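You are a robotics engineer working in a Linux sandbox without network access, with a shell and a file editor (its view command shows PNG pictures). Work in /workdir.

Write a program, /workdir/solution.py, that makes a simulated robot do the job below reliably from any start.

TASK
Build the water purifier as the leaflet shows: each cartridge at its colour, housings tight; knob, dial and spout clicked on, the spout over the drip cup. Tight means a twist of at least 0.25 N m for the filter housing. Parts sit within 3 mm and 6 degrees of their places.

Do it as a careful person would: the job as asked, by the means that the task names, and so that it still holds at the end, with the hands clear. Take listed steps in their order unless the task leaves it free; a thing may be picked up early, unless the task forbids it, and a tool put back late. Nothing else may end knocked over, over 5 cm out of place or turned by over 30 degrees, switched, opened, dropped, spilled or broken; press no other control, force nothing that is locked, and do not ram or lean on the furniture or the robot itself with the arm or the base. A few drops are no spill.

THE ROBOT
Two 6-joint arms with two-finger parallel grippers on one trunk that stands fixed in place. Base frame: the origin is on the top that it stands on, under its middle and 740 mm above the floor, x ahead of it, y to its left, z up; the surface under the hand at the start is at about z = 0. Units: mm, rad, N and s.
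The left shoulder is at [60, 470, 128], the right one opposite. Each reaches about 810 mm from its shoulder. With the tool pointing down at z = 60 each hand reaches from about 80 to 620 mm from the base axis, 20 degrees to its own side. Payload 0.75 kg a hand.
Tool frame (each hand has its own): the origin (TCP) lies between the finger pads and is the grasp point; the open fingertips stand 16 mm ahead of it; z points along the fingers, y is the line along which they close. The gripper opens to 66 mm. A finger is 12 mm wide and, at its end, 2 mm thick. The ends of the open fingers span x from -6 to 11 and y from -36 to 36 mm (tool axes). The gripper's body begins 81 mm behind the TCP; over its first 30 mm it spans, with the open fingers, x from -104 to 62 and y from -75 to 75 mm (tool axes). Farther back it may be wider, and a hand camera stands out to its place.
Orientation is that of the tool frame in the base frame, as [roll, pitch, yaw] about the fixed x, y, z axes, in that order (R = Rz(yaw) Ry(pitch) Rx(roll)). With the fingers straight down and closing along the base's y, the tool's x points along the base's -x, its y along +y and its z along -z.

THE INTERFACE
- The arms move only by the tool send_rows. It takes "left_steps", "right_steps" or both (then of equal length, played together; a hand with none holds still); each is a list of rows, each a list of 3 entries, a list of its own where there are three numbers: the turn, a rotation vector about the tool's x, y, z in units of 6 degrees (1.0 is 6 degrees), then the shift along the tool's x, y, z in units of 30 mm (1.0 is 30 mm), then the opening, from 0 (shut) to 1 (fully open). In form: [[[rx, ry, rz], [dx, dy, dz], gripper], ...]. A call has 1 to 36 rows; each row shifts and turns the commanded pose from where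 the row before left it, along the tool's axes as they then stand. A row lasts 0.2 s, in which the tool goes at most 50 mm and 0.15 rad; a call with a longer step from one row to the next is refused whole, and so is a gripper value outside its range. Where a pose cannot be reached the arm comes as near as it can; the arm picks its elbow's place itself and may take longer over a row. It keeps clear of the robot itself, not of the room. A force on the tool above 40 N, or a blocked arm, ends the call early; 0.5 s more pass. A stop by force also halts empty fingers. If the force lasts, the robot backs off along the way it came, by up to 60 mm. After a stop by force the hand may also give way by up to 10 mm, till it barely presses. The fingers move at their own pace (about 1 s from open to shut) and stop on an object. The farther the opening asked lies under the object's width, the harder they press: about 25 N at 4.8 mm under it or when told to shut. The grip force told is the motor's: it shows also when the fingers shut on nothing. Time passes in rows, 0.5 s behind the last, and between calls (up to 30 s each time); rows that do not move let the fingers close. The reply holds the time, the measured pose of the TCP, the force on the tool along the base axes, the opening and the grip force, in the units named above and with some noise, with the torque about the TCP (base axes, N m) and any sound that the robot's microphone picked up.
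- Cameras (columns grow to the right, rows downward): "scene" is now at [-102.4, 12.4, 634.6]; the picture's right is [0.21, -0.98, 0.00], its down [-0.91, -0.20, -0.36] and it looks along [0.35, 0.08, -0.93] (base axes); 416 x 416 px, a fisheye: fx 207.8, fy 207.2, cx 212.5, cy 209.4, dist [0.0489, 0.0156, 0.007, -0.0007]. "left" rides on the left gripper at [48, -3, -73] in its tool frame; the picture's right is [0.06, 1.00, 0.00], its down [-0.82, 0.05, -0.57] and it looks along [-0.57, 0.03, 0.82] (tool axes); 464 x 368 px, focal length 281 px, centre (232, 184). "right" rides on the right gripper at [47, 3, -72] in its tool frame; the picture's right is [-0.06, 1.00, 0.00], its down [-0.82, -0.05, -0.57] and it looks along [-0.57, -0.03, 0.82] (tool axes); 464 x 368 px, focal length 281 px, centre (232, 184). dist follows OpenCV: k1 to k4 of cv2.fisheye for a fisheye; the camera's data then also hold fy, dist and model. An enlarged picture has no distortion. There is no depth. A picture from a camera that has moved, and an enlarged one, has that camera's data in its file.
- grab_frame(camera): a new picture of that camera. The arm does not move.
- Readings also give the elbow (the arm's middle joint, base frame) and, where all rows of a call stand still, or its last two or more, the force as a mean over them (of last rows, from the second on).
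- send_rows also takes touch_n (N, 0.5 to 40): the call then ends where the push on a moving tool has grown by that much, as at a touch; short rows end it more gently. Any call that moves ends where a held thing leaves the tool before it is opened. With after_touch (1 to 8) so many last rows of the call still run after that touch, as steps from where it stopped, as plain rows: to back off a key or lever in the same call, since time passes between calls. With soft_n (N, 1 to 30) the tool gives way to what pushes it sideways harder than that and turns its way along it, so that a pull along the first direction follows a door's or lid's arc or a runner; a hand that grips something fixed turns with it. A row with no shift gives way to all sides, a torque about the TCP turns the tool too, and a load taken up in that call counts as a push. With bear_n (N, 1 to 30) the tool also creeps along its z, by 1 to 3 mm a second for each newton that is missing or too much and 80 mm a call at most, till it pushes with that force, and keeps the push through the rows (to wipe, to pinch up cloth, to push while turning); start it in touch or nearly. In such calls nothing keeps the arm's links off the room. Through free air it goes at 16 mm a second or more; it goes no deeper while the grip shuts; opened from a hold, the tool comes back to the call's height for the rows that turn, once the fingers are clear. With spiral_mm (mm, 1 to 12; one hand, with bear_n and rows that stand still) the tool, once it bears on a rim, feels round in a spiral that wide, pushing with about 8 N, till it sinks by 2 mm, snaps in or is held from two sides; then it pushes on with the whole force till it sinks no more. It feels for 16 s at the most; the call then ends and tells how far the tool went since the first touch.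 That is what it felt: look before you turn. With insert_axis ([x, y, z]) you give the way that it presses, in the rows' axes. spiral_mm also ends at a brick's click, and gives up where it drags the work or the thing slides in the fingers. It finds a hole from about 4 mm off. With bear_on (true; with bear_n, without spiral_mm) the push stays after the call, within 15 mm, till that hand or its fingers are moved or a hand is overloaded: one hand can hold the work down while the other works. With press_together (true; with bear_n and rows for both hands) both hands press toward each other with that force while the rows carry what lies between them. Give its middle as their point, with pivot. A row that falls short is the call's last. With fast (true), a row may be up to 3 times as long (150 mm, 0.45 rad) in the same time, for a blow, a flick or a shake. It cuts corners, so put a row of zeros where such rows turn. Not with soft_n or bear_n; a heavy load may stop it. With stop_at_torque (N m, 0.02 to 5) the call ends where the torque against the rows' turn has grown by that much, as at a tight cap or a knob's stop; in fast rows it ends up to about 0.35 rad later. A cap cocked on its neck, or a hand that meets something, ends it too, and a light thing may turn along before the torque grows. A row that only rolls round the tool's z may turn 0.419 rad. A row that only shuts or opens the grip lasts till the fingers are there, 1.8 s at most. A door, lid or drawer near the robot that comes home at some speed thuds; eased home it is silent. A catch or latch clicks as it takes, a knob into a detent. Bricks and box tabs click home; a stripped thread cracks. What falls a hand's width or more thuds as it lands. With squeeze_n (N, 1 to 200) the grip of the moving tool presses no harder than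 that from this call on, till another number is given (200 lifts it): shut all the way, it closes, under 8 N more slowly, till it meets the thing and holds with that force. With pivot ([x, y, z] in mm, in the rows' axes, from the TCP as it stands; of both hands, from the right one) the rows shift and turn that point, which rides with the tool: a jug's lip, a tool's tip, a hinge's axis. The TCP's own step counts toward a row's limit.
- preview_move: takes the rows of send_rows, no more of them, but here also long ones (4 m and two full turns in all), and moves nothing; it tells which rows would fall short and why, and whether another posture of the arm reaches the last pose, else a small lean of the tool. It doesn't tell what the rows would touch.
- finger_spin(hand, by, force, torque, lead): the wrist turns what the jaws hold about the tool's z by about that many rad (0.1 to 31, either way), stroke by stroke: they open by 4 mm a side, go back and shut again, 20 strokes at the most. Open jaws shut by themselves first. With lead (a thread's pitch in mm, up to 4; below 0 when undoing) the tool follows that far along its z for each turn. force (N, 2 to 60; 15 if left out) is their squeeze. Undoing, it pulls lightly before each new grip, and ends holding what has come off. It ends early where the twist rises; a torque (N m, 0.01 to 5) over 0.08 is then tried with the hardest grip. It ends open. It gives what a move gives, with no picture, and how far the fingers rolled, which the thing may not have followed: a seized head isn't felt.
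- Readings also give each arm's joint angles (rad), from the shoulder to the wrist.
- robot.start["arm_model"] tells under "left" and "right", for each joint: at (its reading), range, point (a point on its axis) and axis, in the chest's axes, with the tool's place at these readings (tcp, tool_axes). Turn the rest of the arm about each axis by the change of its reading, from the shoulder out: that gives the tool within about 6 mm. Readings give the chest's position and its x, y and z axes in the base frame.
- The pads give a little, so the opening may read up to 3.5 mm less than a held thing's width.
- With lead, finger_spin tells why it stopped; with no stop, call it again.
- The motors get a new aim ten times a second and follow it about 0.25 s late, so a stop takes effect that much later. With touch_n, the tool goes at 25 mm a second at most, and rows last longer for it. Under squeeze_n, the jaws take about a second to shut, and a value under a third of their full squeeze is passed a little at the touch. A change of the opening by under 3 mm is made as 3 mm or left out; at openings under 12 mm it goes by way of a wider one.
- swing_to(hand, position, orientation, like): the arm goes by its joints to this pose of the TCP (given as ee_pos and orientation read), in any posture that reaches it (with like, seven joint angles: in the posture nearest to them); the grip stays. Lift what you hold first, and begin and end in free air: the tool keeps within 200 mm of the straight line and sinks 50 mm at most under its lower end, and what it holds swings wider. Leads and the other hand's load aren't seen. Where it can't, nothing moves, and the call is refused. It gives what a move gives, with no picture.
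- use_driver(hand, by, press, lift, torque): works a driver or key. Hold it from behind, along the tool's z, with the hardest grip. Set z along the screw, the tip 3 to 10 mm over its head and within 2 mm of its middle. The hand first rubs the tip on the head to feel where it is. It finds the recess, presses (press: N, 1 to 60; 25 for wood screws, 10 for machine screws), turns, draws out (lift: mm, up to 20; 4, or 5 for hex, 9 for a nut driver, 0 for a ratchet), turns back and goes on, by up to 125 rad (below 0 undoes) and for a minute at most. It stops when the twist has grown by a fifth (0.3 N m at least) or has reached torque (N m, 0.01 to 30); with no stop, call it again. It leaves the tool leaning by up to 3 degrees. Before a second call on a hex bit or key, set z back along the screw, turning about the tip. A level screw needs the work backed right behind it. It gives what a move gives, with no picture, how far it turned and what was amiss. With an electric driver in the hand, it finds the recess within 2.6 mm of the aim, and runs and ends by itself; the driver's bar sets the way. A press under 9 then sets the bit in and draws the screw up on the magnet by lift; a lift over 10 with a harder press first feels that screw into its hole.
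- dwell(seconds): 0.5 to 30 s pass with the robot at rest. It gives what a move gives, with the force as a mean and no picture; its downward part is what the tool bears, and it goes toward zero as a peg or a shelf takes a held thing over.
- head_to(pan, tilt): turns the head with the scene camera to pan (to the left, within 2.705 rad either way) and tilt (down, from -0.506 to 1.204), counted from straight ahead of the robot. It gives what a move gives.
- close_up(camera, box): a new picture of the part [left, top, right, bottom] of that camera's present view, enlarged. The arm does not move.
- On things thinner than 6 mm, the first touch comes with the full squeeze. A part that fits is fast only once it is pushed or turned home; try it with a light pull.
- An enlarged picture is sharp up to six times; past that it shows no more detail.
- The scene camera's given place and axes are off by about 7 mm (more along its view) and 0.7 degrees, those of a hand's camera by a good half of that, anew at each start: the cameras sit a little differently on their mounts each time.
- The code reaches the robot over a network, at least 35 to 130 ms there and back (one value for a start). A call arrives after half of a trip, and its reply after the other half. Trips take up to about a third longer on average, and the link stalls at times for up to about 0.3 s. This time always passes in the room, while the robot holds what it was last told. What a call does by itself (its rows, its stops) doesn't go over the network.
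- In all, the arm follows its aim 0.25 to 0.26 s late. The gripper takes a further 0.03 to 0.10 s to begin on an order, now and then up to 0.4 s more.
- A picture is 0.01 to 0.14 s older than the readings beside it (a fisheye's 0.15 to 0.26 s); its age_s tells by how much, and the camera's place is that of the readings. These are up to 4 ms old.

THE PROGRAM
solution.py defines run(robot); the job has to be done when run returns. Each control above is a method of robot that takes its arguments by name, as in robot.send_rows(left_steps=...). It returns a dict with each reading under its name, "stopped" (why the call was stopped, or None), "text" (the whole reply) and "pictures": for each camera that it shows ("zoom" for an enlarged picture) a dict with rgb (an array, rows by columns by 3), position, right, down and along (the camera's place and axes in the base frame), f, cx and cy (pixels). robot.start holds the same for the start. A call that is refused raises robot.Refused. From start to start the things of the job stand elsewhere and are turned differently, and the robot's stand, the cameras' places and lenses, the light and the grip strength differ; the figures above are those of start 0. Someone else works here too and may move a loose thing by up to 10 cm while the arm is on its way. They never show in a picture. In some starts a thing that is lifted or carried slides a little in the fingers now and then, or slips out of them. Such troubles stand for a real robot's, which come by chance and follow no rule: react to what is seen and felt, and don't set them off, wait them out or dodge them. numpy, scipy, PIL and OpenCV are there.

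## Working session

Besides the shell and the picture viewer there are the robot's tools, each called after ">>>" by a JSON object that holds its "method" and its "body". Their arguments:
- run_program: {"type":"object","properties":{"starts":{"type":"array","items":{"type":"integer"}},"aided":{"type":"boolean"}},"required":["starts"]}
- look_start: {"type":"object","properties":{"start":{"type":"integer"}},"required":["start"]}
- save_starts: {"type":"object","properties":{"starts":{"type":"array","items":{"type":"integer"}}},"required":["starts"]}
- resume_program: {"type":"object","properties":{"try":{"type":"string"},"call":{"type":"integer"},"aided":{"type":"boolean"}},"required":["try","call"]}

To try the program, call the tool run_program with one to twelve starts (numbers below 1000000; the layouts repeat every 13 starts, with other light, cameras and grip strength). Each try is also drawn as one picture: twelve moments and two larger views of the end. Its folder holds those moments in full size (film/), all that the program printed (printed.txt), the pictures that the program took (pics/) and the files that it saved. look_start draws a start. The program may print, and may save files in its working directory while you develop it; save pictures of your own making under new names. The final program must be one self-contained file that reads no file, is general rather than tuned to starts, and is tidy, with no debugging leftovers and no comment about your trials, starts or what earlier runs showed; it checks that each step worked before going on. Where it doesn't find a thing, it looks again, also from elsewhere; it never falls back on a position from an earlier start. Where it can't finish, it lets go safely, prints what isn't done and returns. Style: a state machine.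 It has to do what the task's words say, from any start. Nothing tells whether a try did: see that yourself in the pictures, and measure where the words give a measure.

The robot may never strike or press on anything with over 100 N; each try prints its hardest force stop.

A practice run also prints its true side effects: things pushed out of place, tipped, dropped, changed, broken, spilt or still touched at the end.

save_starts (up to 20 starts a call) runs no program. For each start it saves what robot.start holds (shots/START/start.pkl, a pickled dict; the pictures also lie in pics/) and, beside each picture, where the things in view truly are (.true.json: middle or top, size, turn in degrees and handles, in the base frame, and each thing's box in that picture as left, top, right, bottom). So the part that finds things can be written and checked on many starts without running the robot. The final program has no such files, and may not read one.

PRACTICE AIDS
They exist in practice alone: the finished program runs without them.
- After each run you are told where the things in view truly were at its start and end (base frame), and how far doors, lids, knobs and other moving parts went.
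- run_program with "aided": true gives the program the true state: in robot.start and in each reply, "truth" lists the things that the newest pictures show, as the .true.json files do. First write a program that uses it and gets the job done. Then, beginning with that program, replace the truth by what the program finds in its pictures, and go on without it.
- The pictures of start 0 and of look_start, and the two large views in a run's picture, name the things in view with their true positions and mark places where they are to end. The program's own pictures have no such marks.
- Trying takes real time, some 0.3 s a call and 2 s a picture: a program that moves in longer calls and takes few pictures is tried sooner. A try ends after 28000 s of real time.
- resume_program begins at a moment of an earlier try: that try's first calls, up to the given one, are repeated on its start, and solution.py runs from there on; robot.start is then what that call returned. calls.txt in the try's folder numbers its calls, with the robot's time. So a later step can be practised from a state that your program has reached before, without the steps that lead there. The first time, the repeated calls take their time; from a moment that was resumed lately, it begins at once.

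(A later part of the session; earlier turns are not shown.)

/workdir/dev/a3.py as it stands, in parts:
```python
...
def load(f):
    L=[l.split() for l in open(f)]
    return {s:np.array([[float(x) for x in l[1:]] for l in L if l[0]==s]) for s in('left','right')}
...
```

>>> {"method": "run_program", "body": {"starts": [4000,4001,4002,4003,4004,4005,4006,4007], "aided": true}}

```text
start 4000: the program ran to its end; ended at 2198 s after 1531 calls; force stops 0; side effects: none; picture: runs/050_start4000/film.png
truly, at the start (base frame, mm): purifier base middle [327.0, -36.0, 28.0], turned 3.0 degrees; sealing ring middle [423.0, 181.0, 17.0], turned -95.0 degrees; sediment cartridge middle [316.0, -404.0, 48.0], turned -72.0 degrees; sealing ring middle [432.0, 271.0, 17.0], turned -95.0 degrees; carbon cartridge middle [255.0, -433.0, 48.0], turned -88.0 degrees; sealing ring middle [440.0, 360.0, 17.0], turned -95.0 degrees; membrane cartridge middle [317.0, -299.0, 48.0], turned 81.0 degrees; spout collar middle [310.0, 142.0, 5.0], turned 127.0 degrees; drip cup middle [235.0, -280.0, 11.0], turned -179.0 degrees; drip grille middle [223.0, 337.0, 5.0], turned -138.0 degrees; filter housing middle [346.0, -172.0, 57.0], turned -97.0 degrees; filter housing middle [421.0, -318.0, 29.0], turned -98.0 degrees; filter housing middle [405.0, -482.0, 29.0], turned -176.0 degrees; swan-neck spout middle [229.0, -182.0, 73.0], turned -103.0 degrees; flow knob middle [513.0, -340.0, 10.0], turned -134.0 degrees; month dial middle [136.0, -244.0, 7.0], turned -30.0 degrees
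truly, at the end (base frame, mm): purifier base middle [327.0, -35.0, 28.0], turned 3.0 degrees; sealing ring middle [423.0, 181.0, 17.0], turned -95.0 degrees; sediment cartridge middle [316.0, -404.0, 48.0], turned -72.0 degrees; sealing ring middle [432.0, 271.0, 17.0], turned -95.0 degrees; carbon cartridge middle [255.0, -433.0, 48.0], turned -88.0 degrees; sealing ring middle [440.0, 360.0, 17.0], turned -95.0 degrees; membrane cartridge middle [317.0, -299.0, 48.0], turned 81.0 degrees; spout collar middle [310.0, 142.0, 5.0], turned 127.0 degrees; drip cup middle [235.0, -280.0, 11.0], turned -179.0 degrees; drip grille middle [223.0, 337.0, 5.0], turned -138.0 degrees; filter housing middle [346.0, -172.0, 57.0], turned -97.0 degrees; filter housing middle [421.0, -318.0, 29.0], turned -98.0 degrees; filter housing middle [405.0, -482.0, 29.0], turned -176.0 degrees; swan-neck spout middle [229.0, -182.0, 73.0], turned -103.0 degrees; flow knob middle [513.0, -340.0, 10.0], turned -134.0 degrees; month dial middle [468.0, -175.0, 7.0], turned -94.0 degrees
setback: the right arm was stopped: the held thing left the tool
setback: the month dial does not go on
setback: the month dial does not go on
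setback: the month dial does not go on
setback: the month dial does not go on
setback: the month dial does not go on
setback: the month dial does not go on
setback: the month dial does not go on
setback: the month dial does not go on
setback: the month dial does not go on
setback: the month dial does not go on
setback: the month dial does not go on
setback: the month dial does not go on
setback: the month dial does not go on
setback: the month dial does not go on
setback: the month dial does not go on
setback: the month dial does not go on
setback: the month dial does not go on
setback: the month dial does not go on
setback: the month dial does not go on
not done: month dial, flow knob, drip cup, drip grille, spout collar, spout

start 4001: the program ran to its end; ended at 2646 s after 1866 calls; force stops 0; side effects: none; picture: runs/050_start4001/film.png
truly, at the start (base frame, mm): purifier base middle [305.0, 68.0, 28.0], turned -3.0 degrees; sealing ring middle [462.0, 265.0, 17.0], turned -77.0 degrees; sediment cartridge middle [375.0, -313.0, 48.0], turned -88.0 degrees; sealing ring middle [442.0, 353.0, 17.0], turned -77.0 degrees; carbon cartridge middle [326.0, -443.0, 48.0], turned -117.0 degrees; sealing ring middle [422.0, 441.0, 17.0], turned -77.0 degrees; membrane cartridge middle [371.0, -222.0, 48.0], turned 86.0 degrees; spout collar middle [253.0, 446.0, 5.0], turned -11.0 degrees; drip cup middle [203.0, -216.0, 11.0], turned -138.0 degrees; drip grille middle [299.0, 204.0, 5.0], turned 65.0 degrees; filter housing middle [500.0, -178.0, 29.0], turned 170.0 degrees; filter housing middle [488.0, -312.0, 29.0], turned -92.0 degrees; filter housing middle [496.0, -487.0, 29.0], turned -178.0 degrees; swan-neck spout middle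 [363.0, -109.0, 73.0], turned -97.0 degrees; flow knob middle [314.0, -228.0, 10.0], turned 9.0 degrees; month dial middle [68.0, -322.0, 7.0], turned -11.0 degrees
truly, at the end (base frame, mm): purifier base middle [305.0, 68.0, 28.0], turned -3.0 degrees; sealing ring middle [462.0, 265.0, 17.0], turned -77.0 degrees; sediment cartridge middle [375.0, -313.0, 48.0], turned -88.0 degrees; sealing ring middle [442.0, 353.0, 17.0], turned -77.0 degrees; carbon cartridge middle [326.0, -443.0, 48.0], turned -117.0 degrees; sealing ring middle [422.0, 441.0, 17.0], turned -77.0 degrees; membrane cartridge middle [371.0, -222.0, 48.0], turned 86.0 degrees; spout collar middle [253.0, 446.0, 5.0], turned -11.0 degrees; drip cup middle [203.0, -216.0, 11.0], turned -138.0 degrees; drip grille middle [299.0, 204.0, 5.0], turned 65.0 degrees; filter housing middle [500.0, -178.0, 29.0], turned 170.0 degrees; filter housing middle [488.0, -312.0, 29.0], turned -92.0 degrees; filter housing middle [496.0, -487.0, 29.0], turned -178.0 degrees; swan-neck spout middle [363.0, -109.0, 73.0], turned -97.0 degrees; flow knob middle [314.0, -228.0, 10.0], turned 9.0 degrees; month dial middle [227.0, -97.0, 7.0], turned -171.0 degrees
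setback: the right arm was stopped: the held thing left the tool
setback: no hand can bring the month dial to its place
setback: the month dial does not go on
setback: the month dial does not go on
setback: the month dial does not go on
setback: the month dial does not go on
setback: the month dial does not go on
setback: the month dial does not go on
setback: the month dial does not go on
setback: the month dial does not go on
setback: the month dial does not go on
setback: the month dial does not go on
setback: the month dial does not go on
setback: the month dial does not go on
setback: the month dial does not go on
setback: the month dial does not go on
setback: the month dial does not go on
setback: the month dial does not go on
setback: the month dial does not go on
not done: month dial, flow knob, drip cup, drip grille, spout collar, spout

start 4002: the program ran to its end; ended at 2450 s after 1055 calls; force stops 0; side effects: none; picture: runs/050_start4002/film.png
truly, at the start (base frame, mm): purifier base middle [357.0, -3.0, 28.0], turned -100.0 degrees; sealing ring middle [373.0, 223.0, 17.0], turned -86.0 degrees; sediment cartridge middle [171.0, -320.0, 48.0], turned -119.0 degrees; sealing ring middle [366.0, 313.0, 17.0], turned -86.0 degrees; carbon cartridge middle [195.0, -393.0, 48.0], turned 96.0 degrees; sealing ring middle [359.0, 402.0, 17.0], turned -86.0 degrees; membrane cartridge middle [297.0, -301.0, 48.0], turned 77.0 degrees; spout collar middle [203.0, 188.0, 5.0], turned -73.0 degrees; drip cup middle [251.0, -479.0, 11.0], turned 59.0 degrees; drip grille middle [277.0, 401.0, 5.0], turned 119.0 degrees; filter housing middle [462.0, -251.0, 29.0], turned 178.0 degrees; filter housing middle [370.0, -317.0,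 29.0], turned 87.0 degrees; filter housing middle [480.0, -406.0, 29.0], turned 159.0 degrees; swan-neck spout middle [260.0, -231.0, 73.0], turned -89.0 degrees; flow knob middle [131.0, -218.0, 10.0], turned -12.0 degrees; month dial middle [143.0, -122.0, 7.0], turned -100.0 degrees
truly, at the end (base frame, mm): purifier base middle [357.0, -3.0, 28.0], turned -100.0 degrees; sealing ring middle [373.0, 223.0, 17.0], turned -86.0 degrees; sediment cartridge middle [171.0, -320.0, 48.0], turned -119.0 degrees; sealing ring middle [366.0, 313.0, 17.0], turned -86.0 degrees; carbon cartridge middle [194.0, -394.0, 48.0], turned 96.0 degrees; sealing ring middle [359.0, 402.0, 17.0], turned -86.0 degrees; membrane cartridge middle [289.0, -299.0, 48.0], turned 50.0 degrees; spout collar middle [369.0, -134.0, 31.0], turned 23.0 degrees; drip cup middle [301.0, -117.0, 37.0], turned -81.0 degrees; drip grille middle [301.0, -118.0, 47.0], turned 37.0 degrees; filter housing middle [459.0, -303.0, 29.0], turned -94.0 degrees; filter housing middle [358.0, -317.0, 29.0], turned 174.0 degrees; filter housing middle [480.0, -406.0, 29.0], turned 159.0 degrees; swan-neck spout middle [264.0, -228.0, 9.0], turned -162.0 degrees; flow knob middle [305.0, -44.0, 39.0], turned 178.0 degrees; month dial middle [334.0, 118.0, 36.0], turned -5.0 degrees
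setback: the left arm was stopped: the held thing left the tool
setback: the right arm was stopped: the held thing left the tool
setback: the right arm was stopped: the held thing left the tool
setback: the left arm was stopped: the held thing left the tool
setback: the right arm was stopped: the held thing left the tool
setback: the right arm was stopped: the held thing left the tool
setback: the spout is not where it was
setback: the spout is not where it was
setback: no hand can bring the spout to its place
setback: the spout is not where it was
setback: the spout is not where it was
setback: the spout is not where it was
setback: no hand can bring the spout to its place
setback: the spout is not where it was
setback: the spout is not to be seen
setback: the spout is not to be seen
setback: the spout is not to be seen
setback: the spout is not where it was
setback: the spout is not where it was
setback: the spout is not to be seen
setback: the spout is not where it was
setback: the spout is not where it was
setback: the spout is not where it was
setback: the spout is not where it was
setback: no hand can bring the spout to its place
setback: the spout is not where it was
setback: the spout is not where it was
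setback: the spout is not where it was
setback: no hand can bring the spout to its place
setback: the spout is not where it was
setback: the spout is not where it was
not done: spout

start 4003: the program ran to its end; ended at 853 s after 626 calls; force stops 0; side effects: none; picture: runs/050_start4003/film.png
truly, at the start (base frame, mm): purifier base middle [424.0, -43.0, 28.0], turned 98.0 degrees; sealing ring middle [274.0, 148.0, 17.0], turned -87.0 degrees; sediment cartridge middle [298.0, -483.0, 48.0], turned -101.0 degrees; sealing ring middle [269.0, 238.0, 17.0], turned -87.0 degrees; carbon cartridge middle [311.0, -578.0, 48.0], turned -4.0 degrees; sealing ring middle [264.0, 328.0, 17.0], turned -87.0 degrees; membrane cartridge middle [314.0, -375.0, 48.0], turned 105.0 degrees; spout collar middle [180.0, 143.0, 5.0], turned 23.0 degrees; drip cup middle [164.0, -221.0, 11.0], turned 129.0 degrees; drip grille middle [357.0, 350.0, 5.0], turned 14.0 degrees; filter housing middle [475.0, -280.0, 29.0], turned -10.0 degrees; filter housing middle [427.0, -392.0, 57.0], turned -115.0 degrees; filter housing middle [573.0, -452.0, 29.0], turned -19.0 degrees; swan-neck spout middle [326.0, -274.0, 73.0], turned -90.0 degrees; flow knob middle [282.0, -130.0, 10.0], turned 156.0 degrees; month dial middle [394.0, -515.0, 7.0], turned 173.0 degrees
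truly, at the end (base frame, mm): purifier base middle [424.0, -43.0, 28.0], turned 98.0 degrees; sealing ring middle [278.0, 151.0, 24.0], turned -88.0 degrees; sediment cartridge middle [298.0, -483.0, 48.0], turned -101.0 degrees; sealing ring middle [269.0, 238.0, 17.0], turned -87.0 degrees; carbon cartridge middle [311.0, -578.0, 48.0], turned -4.0 degrees; sealing ring middle [264.0, 328.0, 17.0], turned -87.0 degrees; membrane cartridge middle [314.0, -375.0, 48.0], turned 105.0 degrees; spout collar middle [307.0, 159.0, 14.0], turned -19.0 degrees; drip cup middle [442.0, 82.0, 37.0], turned 148.0 degrees; drip grille middle [442.0, 82.0, 47.0], turned 58.0 degrees; filter housing middle [475.0, -280.0, 29.0], turned -10.0 degrees; filter housing middle [427.0, -392.0, 57.0], turned -115.0 degrees; filter housing middle [573.0, -452.0, 29.0], turned -19.0 degrees; swan-neck spout middle [326.0, -274.0, 73.0], turned -90.0 degrees; flow knob middle [460.0, 11.0, 39.0], turned 110.0 degrees; month dial middle [484.0, -151.0, 36.0], turned 142.0 degrees
setback: the right arm was stopped: the held thing left the tool
setback: the left arm was stopped: the held thing left the tool
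setback: the left arm was stopped: the held thing left the tool
setback: the left arm was stopped: the held thing left the tool
setback: the left arm was stopped: the held thing left the tool
setback: no hand can bring the spout collar to its place
setback: no hand can bring the spout collar to its place
setback: no hand can bring the spout collar to its place
setback: no hand can bring the spout collar to its place
setback: no hand can bring the spout collar to its place
setback: no hand can bring the spout collar to its place
setback: no hand can bring the spout collar to its place
setback: no hand can bring the spout collar to its place
setback: no hand can bring the spout collar to its place
setback: no hand can bring the spout collar to its place
setback: the spout collar is not where it was
setback: the spout collar is not where it was
setback: no hand can bring the spout collar to its place
setback: no hand can bring the spout collar to its place
setback: no hand can bring the spout collar to its place
not done: spout collar, spout

start 4004: the program ran to its end; ended at 365 s after 271 calls; force stops 0; side effects: none; picture: runs/050_start4004/film.png
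truly, at the start (base frame, mm): purifier base middle [273.0, 33.0, 28.0], turned 156.0 degrees; sealing ring middle [377.0, 315.0, 17.0], turned -79.0 degrees; sediment cartridge middle [318.0, -372.0, 48.0], turned -26.0 degrees; sealing ring middle [360.0, 403.0, 17.0], turned -79.0 degrees; carbon cartridge middle [261.0, -470.0, 48.0], turned -103.0 degrees; sealing ring middle [343.0, 492.0, 17.0], turned -79.0 degrees; membrane cartridge middle [395.0, -259.0, 48.0], turned 60.0 degrees; spout collar middle [248.0, 264.0, 5.0], turned -68.0 degrees; drip cup middle [196.0, -228.0, 11.0], turned 112.0 degrees; drip grille middle [494.0, 448.0, 5.0], turned -50.0 degrees; filter housing middle [464.0, -160.0, 29.0], turned -14.0 degrees; filter housing middle [493.0, -298.0, 57.0], turned -85.0 degrees; filter housing middle [445.0, -403.0, 29.0], turned -160.0 degrees; swan-neck spout middle [313.0, -147.0, 73.0], turned -104.0 degrees; flow knob middle [80.0, -260.0, 10.0], turned 38.0 degrees; month dial middle [193.0, -303.0, 7.0], turned 97.0 degrees
truly, at the end (base frame, mm): purifier base middle [273.0, 33.0, 28.0], turned 156.0 degrees; sealing ring middle [377.0, 315.0, 17.0], turned -79.0 degrees; sediment cartridge middle [318.0, -372.0, 48.0], turned -26.0 degrees; sealing ring middle [360.0, 403.0, 17.0], turned -79.0 degrees; carbon cartridge middle [261.0, -470.0, 48.0], turned -103.0 degrees; sealing ring middle [343.0, 492.0, 17.0], turned -79.0 degrees; membrane cartridge middle [395.0, -259.0, 48.0], turned 60.0 degrees; spout collar middle [248.0, 264.0, 5.0], turned -68.0 degrees; drip cup middle [196.0, -228.0, 11.0], turned 112.0 degrees; drip grille middle [494.0, 448.0, 5.0], turned -50.0 degrees; filter housing middle [464.0,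 -160.0, 29.0], turned -14.0 degrees; filter housing middle [493.0, -298.0, 57.0], turned -85.0 degrees; filter housing middle [445.0, -403.0, 29.0], turned -160.0 degrees; swan-neck spout middle [313.0, -147.0, 73.0], turned -104.0 degrees; flow knob middle [80.0, -260.0, 10.0], turned 38.0 degrees; month dial middle [456.0, -10.0, 20.0], turned -78.0 degrees
setback: the right arm was stopped: the held thing left the tool
setback: the month dial is not where it was
setback: no hand can bring the month dial to its place
setback: the month dial is not where it was
setback: no hand can bring the month dial to its place
setback: no hand can bring the month dial to its place
setback: the month dial is not where it was
setback: the month dial is not where it was
setback: no hand can bring the month dial to its place
setback: no hand can bring the month dial to its place
setback: the month dial is not where it was
setback: the month dial is not where it was
not done: month dial, flow knob, drip cup, drip grille, spout collar, spout

start 4005: the program ran to its end; ended at 2046 s after 1498 calls; force stops 0; side effects: none; picture: runs/050_start4005/film.png
truly, at the start (base frame, mm): purifier base middle [243.0, -8.0, 28.0], turned 87.0 degrees; sealing ring middle [394.0, 171.0, 17.0], turned -93.0 degrees; sediment cartridge middle [325.0, -387.0, 48.0], turned -77.0 degrees; sealing ring middle [399.0, 260.0, 17.0], turned -93.0 degrees; carbon cartridge middle [311.0, -448.0, 48.0], turned -93.0 degrees; sealing ring middle [404.0, 350.0, 17.0], turned -93.0 degrees; membrane cartridge middle [344.0, -317.0, 48.0], turned 93.0 degrees; spout collar middle [487.0, -50.0, 5.0], turned 112.0 degrees; drip cup middle [196.0, -439.0, 11.0], turned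 104.0 degrees; drip grille middle [504.0, 209.0, 5.0], turned -167.0 degrees; filter housing middle [457.0, -195.0, 29.0], turned 67.0 degrees; filter housing middle [453.0, -311.0, 29.0], turned 4.0 degrees; filter housing middle [415.0, -480.0, 29.0], turned 157.0 degrees; swan-neck spout middle [291.0, -237.0, 73.0], turned -80.0 degrees; flow knob middle [476.0, -382.0, 10.0], turned 127.0 degrees; month dial middle [126.0, -290.0, 7.0], turned 80.0 degrees
truly, at the end (base frame, mm): purifier base middle [244.0, -8.0, 28.0], turned 87.0 degrees; sealing ring middle [394.0, 171.0, 17.0], turned -93.0 degrees; sediment cartridge middle [325.0, -387.0, 48.0], turned -77.0 degrees; sealing ring middle [399.0, 260.0, 17.0], turned -93.0 degrees; carbon cartridge middle [311.0, -448.0, 48.0], turned -93.0 degrees; sealing ring middle [404.0, 350.0, 17.0], turned -93.0 degrees; membrane cartridge middle [344.0, -317.0, 48.0], turned 93.0 degrees; spout collar middle [487.0, -50.0, 5.0], turned 112.0 degrees; drip cup middle [196.0, -439.0, 11.0], turned 104.0 degrees; drip grille middle [504.0, 209.0, 5.0], turned -167.0 degrees; filter housing middle [457.0, -195.0, 29.0], turned 67.0 degrees; filter housing middle [453.0, -311.0, 29.0], turned 4.0 degrees; filter housing middle [415.0, -480.0, 29.0], turned 157.0 degrees; swan-neck spout middle [291.0, -237.0, 73.0], turned -80.0 degrees; flow knob middle [476.0, -382.0, 10.0], turned 127.0 degrees; month dial middle [388.0, -119.0, 7.0], turned 88.0 degrees
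setback: the right arm was stopped: the held thing left the tool
setback: the month dial does not go on
setback: the month dial does not go on
setback: the month dial does not go on
setback: the month dial does not go on
setback: the month dial does not go on
setback: the month dial does not go on
setback: the month dial does not go on
setback: the month dial does not go on
setback: the month dial does not go on
setback: the month dial does not go on
setback: the month dial does not go on
setback: the month dial does not go on
setback: the month dial does not go on
setback: the month dial does not go on
setback: the month dial does not go on
setback: the month dial does not go on
setback: the month dial does not go on
setback: the month dial does not go on
not done: month dial, flow knob, drip cup, drip grille, spout collar, spout

start 4006: the program ran to its end; ended at 362 s after 288 calls; force stops 0; side effects: none; picture: runs/050_start4006/film.png
truly, at the start (base frame, mm): purifier base middle [301.0, -6.0, 28.0], turned -94.0 degrees; sealing ring middle [339.0, 240.0, 17.0], turned -92.0 degrees; sediment cartridge middle [306.0, -378.0, 48.0], turned -127.0 degrees; sealing ring middle [343.0, 330.0, 17.0], turned -92.0 degrees; carbon cartridge middle [278.0, -508.0, 48.0], turned -112.0 degrees; sealing ring middle [346.0, 419.0, 17.0], turned -92.0 degrees; membrane cartridge middle [378.0, -318.0, 48.0], turned 9.0 degrees; spout collar middle [437.0, 26.0, 5.0], turned 36.0 degrees; drip cup middle [158.0, -49.0, 11.0], turned -156.0 degrees; drip grille middle [160.0, 108.0, 5.0], turned -17.0 degrees; filter housing middle [368.0, -227.0, 57.0], turned -88.0 degrees; filter housing middle [486.0, -342.0, 29.0], turned 0.0 degrees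; filter housing middle [524.0, -465.0, 29.0], turned 176.0 degrees; swan-neck spout middle [210.0, -223.0, 73.0], turned -97.0 degrees; flow knob middle [335.0, -463.0, 10.0], turned -86.0 degrees; month dial middle [85.0, -239.0, 7.0], turned -165.0 degrees
truly, at the end (base frame, mm): purifier base middle [301.0, -6.0, 28.0], turned -94.0 degrees; sealing ring middle [339.0, 240.0, 17.0], turned -92.0 degrees; sediment cartridge middle [306.0, -378.0, 48.0], turned -127.0 degrees; sealing ring middle [343.0, 330.0, 17.0], turned -92.0 degrees; carbon cartridge middle [278.0, -508.0, 48.0], turned -112.0 degrees; sealing ring middle [346.0, 419.0, 17.0], turned -92.0 degrees; membrane cartridge middle [378.0, -318.0, 48.0], turned 10.0 degrees; spout collar middle [437.0, 26.0, 5.0], turned 36.0 degrees; drip cup middle [158.0, -49.0, 11.0], turned -156.0 degrees; drip grille middle [160.0, 108.0, 5.0], turned -17.0 degrees; filter housing middle [368.0, -227.0, 57.0], turned -88.0 degrees; filter housing middle [486.0, -342.0, 29.0], turned 0.0 degrees; filter housing middle [524.0, -465.0, 29.0], turned 176.0 degrees; swan-neck spout middle [210.0, -223.0, 73.0], turned -97.0 degrees; flow knob middle [347.0, -352.0, 14.0], turned -49.0 degrees; month dial middle [266.0, 112.0, 36.0], turned 38.0 degrees
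setback: the right arm was stopped: the held thing left the tool
setback: the right arm was stopped: the held thing left the tool
setback: no hand can bring the flow knob to its place
setback: no hand can bring the flow knob to its place
setback: no hand can bring the flow knob to its place
setback: no hand can bring the flow knob to its place
setback: no hand can bring the flow knob to its place
setback: no hand can bring the flow knob to its place
setback: no hand can bring the flow knob to its place
setback: no hand can bring the flow knob to its place
setback: no hand can bring the flow knob to its place
setback: no hand can bring the flow knob to its place
setback: no hand can bring the flow knob to its place
setback: no hand can bring the flow knob to its place
not done: flow knob, drip cup, drip grille, spout collar, spout

start 4007: the program ran to its end; ended at 1142 s after 773 calls; force stops 0; side effects: none; picture: runs/050_start4007/film.png
truly, at the start (base frame, mm): purifier base middle [274.0, 54.0, 28.0], turned 13.0 degrees; sealing ring middle [379.0, 265.0, 17.0], turned -90.0 degrees; sediment cartridge middle [352.0, -361.0, 48.0], turned 20.0 degrees; sealing ring middle [379.0, 355.0, 17.0], turned -90.0 degrees; carbon cartridge middle [291.0, -442.0, 48.0], turned -13.0 degrees; sealing ring middle [379.0, 445.0, 17.0], turned -90.0 degrees; membrane cartridge middle [299.0, -238.0, 48.0], turned -74.0 degrees; spout collar middle [483.0, 302.0, 5.0], turned -143.0 degrees; drip cup middle [582.0, -276.0, 11.0], turned 93.0 degrees; drip grille middle [171.0, 277.0, 5.0], turned -36.0 degrees; filter housing middle [476.0, -173.0, 29.0], turned -42.0 degrees; filter housing middle [423.0, -277.0, 57.0], turned -80.0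 degrees; filter housing middle [454.0, -461.0, 29.0], turned -131.0 degrees; swan-neck spout middle [329.0, -147.0, 73.0], turned -103.0 degrees; flow knob middle [502.0, 19.0, 10.0], turned -160.0 degrees; month dial middle [127.0, -276.0, 7.0], turned 83.0 degrees
truly, at the end (base frame, mm): purifier base middle [274.0, 54.0, 28.0], turned 13.0 degrees; sealing ring middle [379.0, 265.0, 17.0], turned -90.0 degrees; sediment cartridge middle [352.0, -361.0, 48.0], turned 20.0 degrees; sealing ring middle [379.0, 355.0, 17.0], turned -90.0 degrees; carbon cartridge middle [291.0, -442.0, 48.0], turned -13.0 degrees; sealing ring middle [379.0, 445.0, 17.0], turned -90.0 degrees; membrane cartridge middle [299.0, -238.0, 48.0], turned -74.0 degrees; spout collar middle [390.0, 115.0, 31.0], turned -25.0 degrees; drip cup middle [402.0, 46.0, 37.0], turned -179.0 degrees; drip grille middle [402.0, 47.0, 47.0], turned -2.0 degrees; filter housing middle [476.0, -173.0, 29.0], turned -42.0 degrees; filter housing middle [423.0, -277.0, 57.0], turned -80.0 degrees; filter housing middle [454.0, -461.0, 29.0], turned -131.0 degrees; swan-neck spout middle [450.0, 44.0, 9.0], turned 40.0 degrees; flow knob middle [331.0, 22.0, 39.0], turned -55.0 degrees; month dial middle [172.0, -15.0, 36.0], turned 22.0 degrees
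setback: the right arm was stopped: the held thing left the tool
setback: no hand can bring the month dial to its place
setback: the right arm was stopped: the held thing left the tool
setback: the right arm was stopped: the held thing left the tool
setback: no hand can bring the drip cup to its place
setback: no hand can bring the drip cup to its place
setback: no hand can bring the drip cup to its place
setback: the left arm was stopped: the held thing left the tool
setback: no hand can bring the drip grille to its place
setback: no hand can bring the drip grille to its place
setback: the drip grille is not where it was
setback: the left arm was stopped: the held thing left the tool
setback: the spout collar is not where it was
setback: the spout collar is not where it was
setback: no hand can bring the spout collar to its place
setback: the spout collar has slid in the fingers
setback: the right arm was stopped: the held thing left the tool
setback: no hand can bring the spout to its place
setback: no hand can bring the spout to its place
setback: no hand can bring the spout to its place
setback: no hand can bring the spout to its place
setback: no hand can bring the spout to its place
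setback: no hand can bring the spout to its place
setback: no hand can bring the spout to its place
setback: no hand can bring the spout to its place
setback: no hand can bring the spout to its place
setback: no hand can bring the spout to its place
setback: no hand can bring the spout to its place
setback: no hand can bring the spout to its place
setback: no hand can bring the spout to its place
not done: spout
```

```bash
cd /workdir/runs; for k in 4000 4004 4006 4003; do echo "== $k"; awk '/FORCED DROP/{n++} {l[NR]=$0; if(/FORCED DROP/) s=NR} END{for(i=s;i<s+60&&i<=NR;i++) print l[i]}' 050_start$k/log.txt | grep -v '^left\|^right\|^head\|seek\|bearing\|^down\|^centred\|retreat\|choose' | cut -c1-170 | head -24; done
```

```text
== 4000
FORCED DROP at [217.27 -92.73  91.39]
TROUBLE bring the right arm was stopped: the held thing left the tool
-- 80 survey 158 real 40
   search month dial 0.42 0.85 [ 178.65 -194.9    -0.03] [-0.  0.  1.] 0.85 1.00
   search month dial 0.42 0.49 [ 182.87 -197.98    0.03] [ 0. -0.  1.] 0.49 1.00
   search month dial 0.42 0.85 [ 178.63 -194.88    0.01] [-0.  0.  1.] 0.85 1.00
   search month dial 0.42 0.85 [ 178.66 -194.89   -0.03] [-0.  0.  1.] 0.85 1.00
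   search month dial 0.42 0.49 [ 182.88 -197.95    0.02] [ 0. -0.  1.] 0.49 1.00
   search month dial 0.42 0.85 [ 178.63 -194.87    0.01] [-0.  0.  1.] 0.85 1.00
   search month dial 0.55 0.93 [ 178.11 -194.44   13.98] [ 0. -0. -1.] 0.93 1.00
   search month dial 0.55 0.61 [ 182.29 -197.54   14.02] [-0.  0. -1.] 0.61 1.00
   search month dial 0.55 0.93 [ 178.09 -194.42   14.01] [ 0. -0. -1.] 0.93 1.00
   search month dial 0.55 0.93 [ 178.14 -194.43   13.97] [ 0. -0. -1.] 0.93 1.00
   search month dial 0.55 0.60 [ 182.3  -197.52   14.01] [-0.  0. -1.] 0.60 1.00
   search month dial 0.55 0.93 [ 178.08 -194.42   13.99] [ 0. -0. -1.] 0.93 1.00
   search month dial 0.55 0.59 [ 170.52 -188.83   18.62] [ 0.81 -0.58 -0.  ] 0.59 1.00
   search month dial 0.55 0.59 [ 170.55 -189.31   18.64] [ 0.85 -0.53 -0.  ] 0.59 1.00
   search month dial 0.55 0.58 [ 170.77 -188.65   18.62] [ 0.78 -0.62 -0.  ] 0.58 1.00
   search month dial 0.55 0.58 [ 170.8  -189.63   18.63] [ 0.86 -0.5  -0.  ] 0.58 1.00
   search month dial 0.55 0.57 [ 171.91 -188.67   18.63] [ 0.71 -0.7  -0.  ] 0.57 1.00
   search month dial 0.55 0.57 [ 170.88 -190.44   18.64] [ 0.91 -0.42 -0.  ] 0.57 1.00
   search month dial 0.55 0.53 [ 173.04 -188.68   18.64] [ 0.62 -0.79 -0.  ] 0.53 1.00
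   search month dial 0.55 0.49 [ 168.8  -189.82   18.64] [ 0.96 -0.28 -0.  ] 0.49 1.00
   search month dial 0.55 0.52 [ 173.6  -188.68   18.64] [ 0.56 -0.83 -0.  ] 0.52 1.00
== 4004
FORCED DROP at [511.49  21.89 133.76]
TROUBLE bring the right arm was stopped: the held thing left the tool
-- 82 survey 146 real 49
   search month dial 0.42 0.45 [466.82  -6.65  -0.02] [0. 0. 1.] 0.71 0.41
   search month dial 0.42 0.45 [466.7   -6.62   0.05] [0. 0. 1.] 0.70 0.41
   search month dial 0.42 0.43 [453.96 -10.31  -0.  ] [0. 0. 1.] 0.78 0.21
   search month dial 0.42 0.46 [466.83  -6.66  -0.01] [0. 0. 1.] 0.72 0.40
   search month dial 0.55 0.52 [465.69  -6.94  13.98] [ 0. -0. -1.] 0.88 0.36
   search month dial 0.55 0.52 [465.57  -6.91  14.05] [ 0. -0. -1.] 0.88 0.36
   search month dial 0.55 0.52 [465.62  -6.88  14.  ] [ 0. -0. -1.] 0.88 0.36
   search month dial 0.55 0.40 [452.84 -10.68  13.96] [-0. -0. -1.] 0.78 0.25
   search month dial 0.55 0.61 [450.8   -7.69  18.69] [ 0.99  0.12 -0.  ] 0.96 0.38
   search month dial 0.55 0.64 [450.96  -7.97  18.69] [ 0.98  0.17 -0.  ] 0.98 0.38
   search month dial 0.55 0.57 [450.71  -7.47  18.7 ] [ 1.    0.05 -0.  ] 0.92 0.39
   search month dial 0.55 0.50 [450.41  -6.73  18.69] [ 0.99 -0.1  -0.  ] 0.81 0.38
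   search month dial 0.55 0.61 [451.06  -8.13  18.68] [ 0.98  0.22 -0.  ] 0.96 0.39
   search month dial 0.55 0.46 [449.19  -4.23  18.66] [ 0.91 -0.41 -0.  ] 0.70 0.40
   search month dial 0.55 0.49 [463.45  -5.8   18.7 ] [-0.98 -0.17  0.  ] 0.84 0.39
   search month dial 0.55 0.57 [451.19  -8.29  18.67] [ 0.96  0.27 -0.  ] 0.98 0.39
   search month dial 0.55 0.49 [463.49  -5.46  18.69] [-0.98 -0.21 -0.  ] 0.83 0.39
   search month dial 0.55 0.47 [463.38  -6.14  18.7 ] [-0.99 -0.13  0.  ] 0.82 0.38
   search month dial 0.55 0.47 [448.79  -3.02  18.68] [ 0.85 -0.52 -0.  ] 0.69 0.41
   search month dial 0.55 0.46 [463.39  -6.62  18.68] [-1.   -0.07  0.  ] 0.78 0.40
   search month dial 0.6 0.70 [428.93  -8.39  45.01] [0.97 0.16 0.19] 0.82 0.52
== 4006
FORCED DROP at [ 359.59 -403.35  195.04]
TROUBLE bring the right arm was stopped: the held thing left the tool
-- 162 survey 261 real 167
   search flow knob 0.42 0.45 [ 346.51 -351.11    0.01] [-0. -0.  1.] 0.48 1.00
   search flow knob 0.42 0.46 [ 350.87 -354.23   -0.05] [-0. -0.  1.] 0.48 1.00
   search flow knob 0.42 0.43 [ 352.27 -347.12   -0.03] [-0.  0.  1.] 0.43 1.00
   search flow knob 0.55 0.45 [ 345.19 -350.07   20.02] [ 0.  0. -1.] 0.50 1.00
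   search flow knob 0.55 0.45 [ 345.09 -349.96   20.08] [ 0.  0. -1.] 0.50 1.00
   search flow knob 0.55 0.42 [ 349.96 -354.11   19.91] [ 0.  0. -1.] 0.44 1.00
   search flow knob 0.55 0.54 [ 352.02 -346.31   19.98] [ 0.  0. -1.] 0.54 1.00
   search flow knob 0.55 0.75 [ 341.94 -355.15   13.56] [0.69 0.72 0.  ] 0.75 1.00
   search flow knob 0.55 0.50 [ 338.61 -337.83   13.58] [ 0.57 -0.82 -0.  ] 0.50 1.00
   search flow knob 0.55 0.47 [ 338.13 -338.19   13.57] [ 0.62 -0.78 -0.  ] 0.47 1.00
   search flow knob 0.55 0.75 [ 341.88 -355.11   13.56] [0.7  0.72 0.  ] 0.75 1.00
   search flow knob 0.55 0.50 [ 339.71 -336.9    13.61] [ 0.46 -0.89 -0.  ] 0.50 1.00
   search flow knob 0.55 0.48 [ 338.69 -341.66   13.67] [ 0.93 -0.36 -0.  ] 0.48 1.00
   search flow knob 0.55 0.50 [ 338.92 -337.44   13.58] [ 0.53 -0.85 -0.  ] 0.50 1.00
   search flow knob 0.55 0.48 [ 339.16 -341.12   13.68] [ 0.91 -0.43 -0.  ] 0.48 1.00
   search flow knob 0.55 0.43 [ 335.99 -343.34   13.63] [ 0.81 -0.59 -0.  ] 0.45 1.00
   search flow knob 0.55 0.68 [ 355.61 -340.91   13.55] [-0.69 -0.73 -0.  ] 0.68 1.00
   search flow knob 0.55 0.32 [ 334.21 -338.42   13.53] [ 0.95 -0.3  -0.  ] 0.33 1.00
   search flow knob 0.55 0.49 [ 340.01 -336.55   13.59] [ 0.42 -0.91  0.  ] 0.49 1.00
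   search flow knob 0.6 0.76 [ 352.87 -338.31   18.87] [-0.7  -0.71 -0.08] 0.76 1.00
   search flow knob 0.6 0.56 [ 337.87 -338.13   17.49] [ 0.59 -0.78 -0.22] 0.56 1.00
== 4003
FORCED DROP at [363.05  88.86 120.05]
TROUBLE bring the left arm was stopped: the held thing left the tool
-- 415 survey 563 real 527
   search spout collar 0.55 0.60 [484.66 609.8   16.96] [-0.74  0.67 -0.  ] 0.77 1.00
   search spout collar 0.55 0.78 [474.19 612.62  16.91] [ 0.73 -0.68 -0.  ] 0.78 1.00
   search spout collar 0.55 0.55 [481.59 606.48  16.99] [-0.74  0.68 -0.  ] 0.73 1.00
   search spout collar 0.6 0.49 [332.64  -6.29  38.99] [-0.76 -0.01 -0.64] 0.49 0.88
   search spout collar 0.6 0.34 [261.06 102.14  17.94] [0.03 0.99 0.12] 0.36 1.00
   search spout collar 0.6 0.84 [331.21  11.7   35.38] [-0.81 -0.11 -0.58] 0.84 1.00
   search spout collar 0.6 0.47 [329.87  12.89  39.04] [-0.77  0.01 -0.64] 0.47 0.89
   search spout collar 0.6 0.42 [313.36  86.08  26.61] [0.73 0.07 0.68] 0.42 0.89
   search spout collar 0.6 0.84 [332.69 -11.34  37.78] [-0.8  -0.11 -0.58] 0.84 1.00
   search spout collar 0.6 0.34 [311.88  87.37  16.36] [ 0.83 -0.07  0.55] 0.34 0.93
   search spout collar 0.6 0.71 [321.09  86.65  35.41] [-0.82 -0.09 -0.57] 0.71 0.85
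   search spout collar 0.6 0.81 [325.83  50.49  35.41] [-0.81 -0.1  -0.58] 0.81 1.00
   search spout collar 0.6 0.79 [329.71  26.08  34.16] [-0.82 -0.11 -0.57] 0.79 1.00
   search spout collar 0.6 0.40 [268.88 152.84  32.06] [-0.76 -0.04 -0.65] 0.60 1.00
   search spout collar 0.6 0.72 [314.41  86.19  27.5 ] [0.82 0.1  0.56] 0.72 1.00
   search spout collar 0.6 0.80 [325.06  68.17  32.95] [-0.82 -0.1  -0.57] 0.80 1.00
   search spout collar 0.6 0.36 [413.73 104.21  44.52] [-0.26  0.94 -0.24] 0.41 0.82
   search spout collar 0.6 0.82 [329.21  19.93  36.61] [-0.8  -0.11 -0.58] 0.82 1.00
   search spout collar 0.6 0.84 [331.5    3.51  36.58] [-0.8  -0.1  -0.58] 0.84 1.00
   search spout collar 0.6 0.31 [269.42 102.02  16.63] [0.13 0.97 0.2 ] 0.31 1.00
   search spout collar 0.6 0.73 [327.67  35.13  35.4 ] [-0.82 -0.11 -0.56] 0.73 0.85
```

```bash
cd /workdir/runs; cat ../dev/mont.py; python3 - <<'EOF'
import glob,os,re,pickle,cv2,numpy as np
tiles=[]
for k in range(4000,4008):
    d='050_start%d'%k; L=open(d+'/log.txt').read().split('\n')
    for i,l in enumerate(L):
        if 'FORCED DROP' in l:
            name=[x for x in L[:i] if x.startswith('PLAN')][-1].split()[1:3]
            r=[x for x in L[i:] if x.startswith('-- ') and ' review ' in x]
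            if not r: continue
            n=int(r[0].split()[1])
            f=[f for f in sorted(glob.glob(d+'/w*_sight.pkl')) if int(os.path.basename(f)[1:5])>n][0]
            png,fo,c,pose,free,truth=pickle.load(open(f,'rb')); im=cv2.imdecode(png,1)[...,::-1]
            im=cv2.resize((255*(im/255)**.8).astype('u1'),(348,276))
            t=[t for t in truth or [] if name[1] in t['name'] or (name[0]=='spout' and name[1]!='collar' and 'swan' in t['name'])]
            cv2.putText(im,'%d %s %d tilt %s'%(k,name[1] if name[1] not in('left','right') else 'spout',n,t[0]['tilt'] if t else '?'),(3,14),0,.5,(0,255,255),1)
            tiles.append(im)
while len(tiles)%6: tiles.append(0*tiles[0])
cv2.imwrite('/tmp/a.png',np.vstack([np.hstack(tiles[i:i+6]) for i in range(0,len(tiles),6)]))
EOF
```

```text
import sys,glob
from PIL import Image, ImageDraw
def mont(fs,cols=4,out='/tmp/a.png',scale=1.0,label=True):
    ims=[Image.open(f).convert('RGB') if isinstance(f,str) else (Image.fromarray(f) if not isinstance(f,Image.Image) else f) for f in fs]
    if scale!=1: ims=[m.resize((int(m.width*scale),int(m.height*scale)),Image.LANCZOS) for m in ims]
    w=max(m.width for m in ims);h=max(m.height for m in ims)
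    cols=min(cols,len(ims))
    W=Image.new('RGB',(w*cols,h*((len(ims)+cols-1)//cols)))
    d=ImageDraw.Draw(W)
    for i,m in enumerate(ims):
        W.paste(m,((i%cols)*w,(i//cols)*h))
        if label: d.text(((i%cols)*w+2,(i//cols)*h+2),fs[i].split('/')[-1][:-4] if isinstance(fs[i],str) else str(i),fill=(255,255,0))
    W.save(out)
if __name__=='__main__':
    mont(sys.argv[3:],int(sys.argv[1]),scale=float(sys.argv[2]))
```

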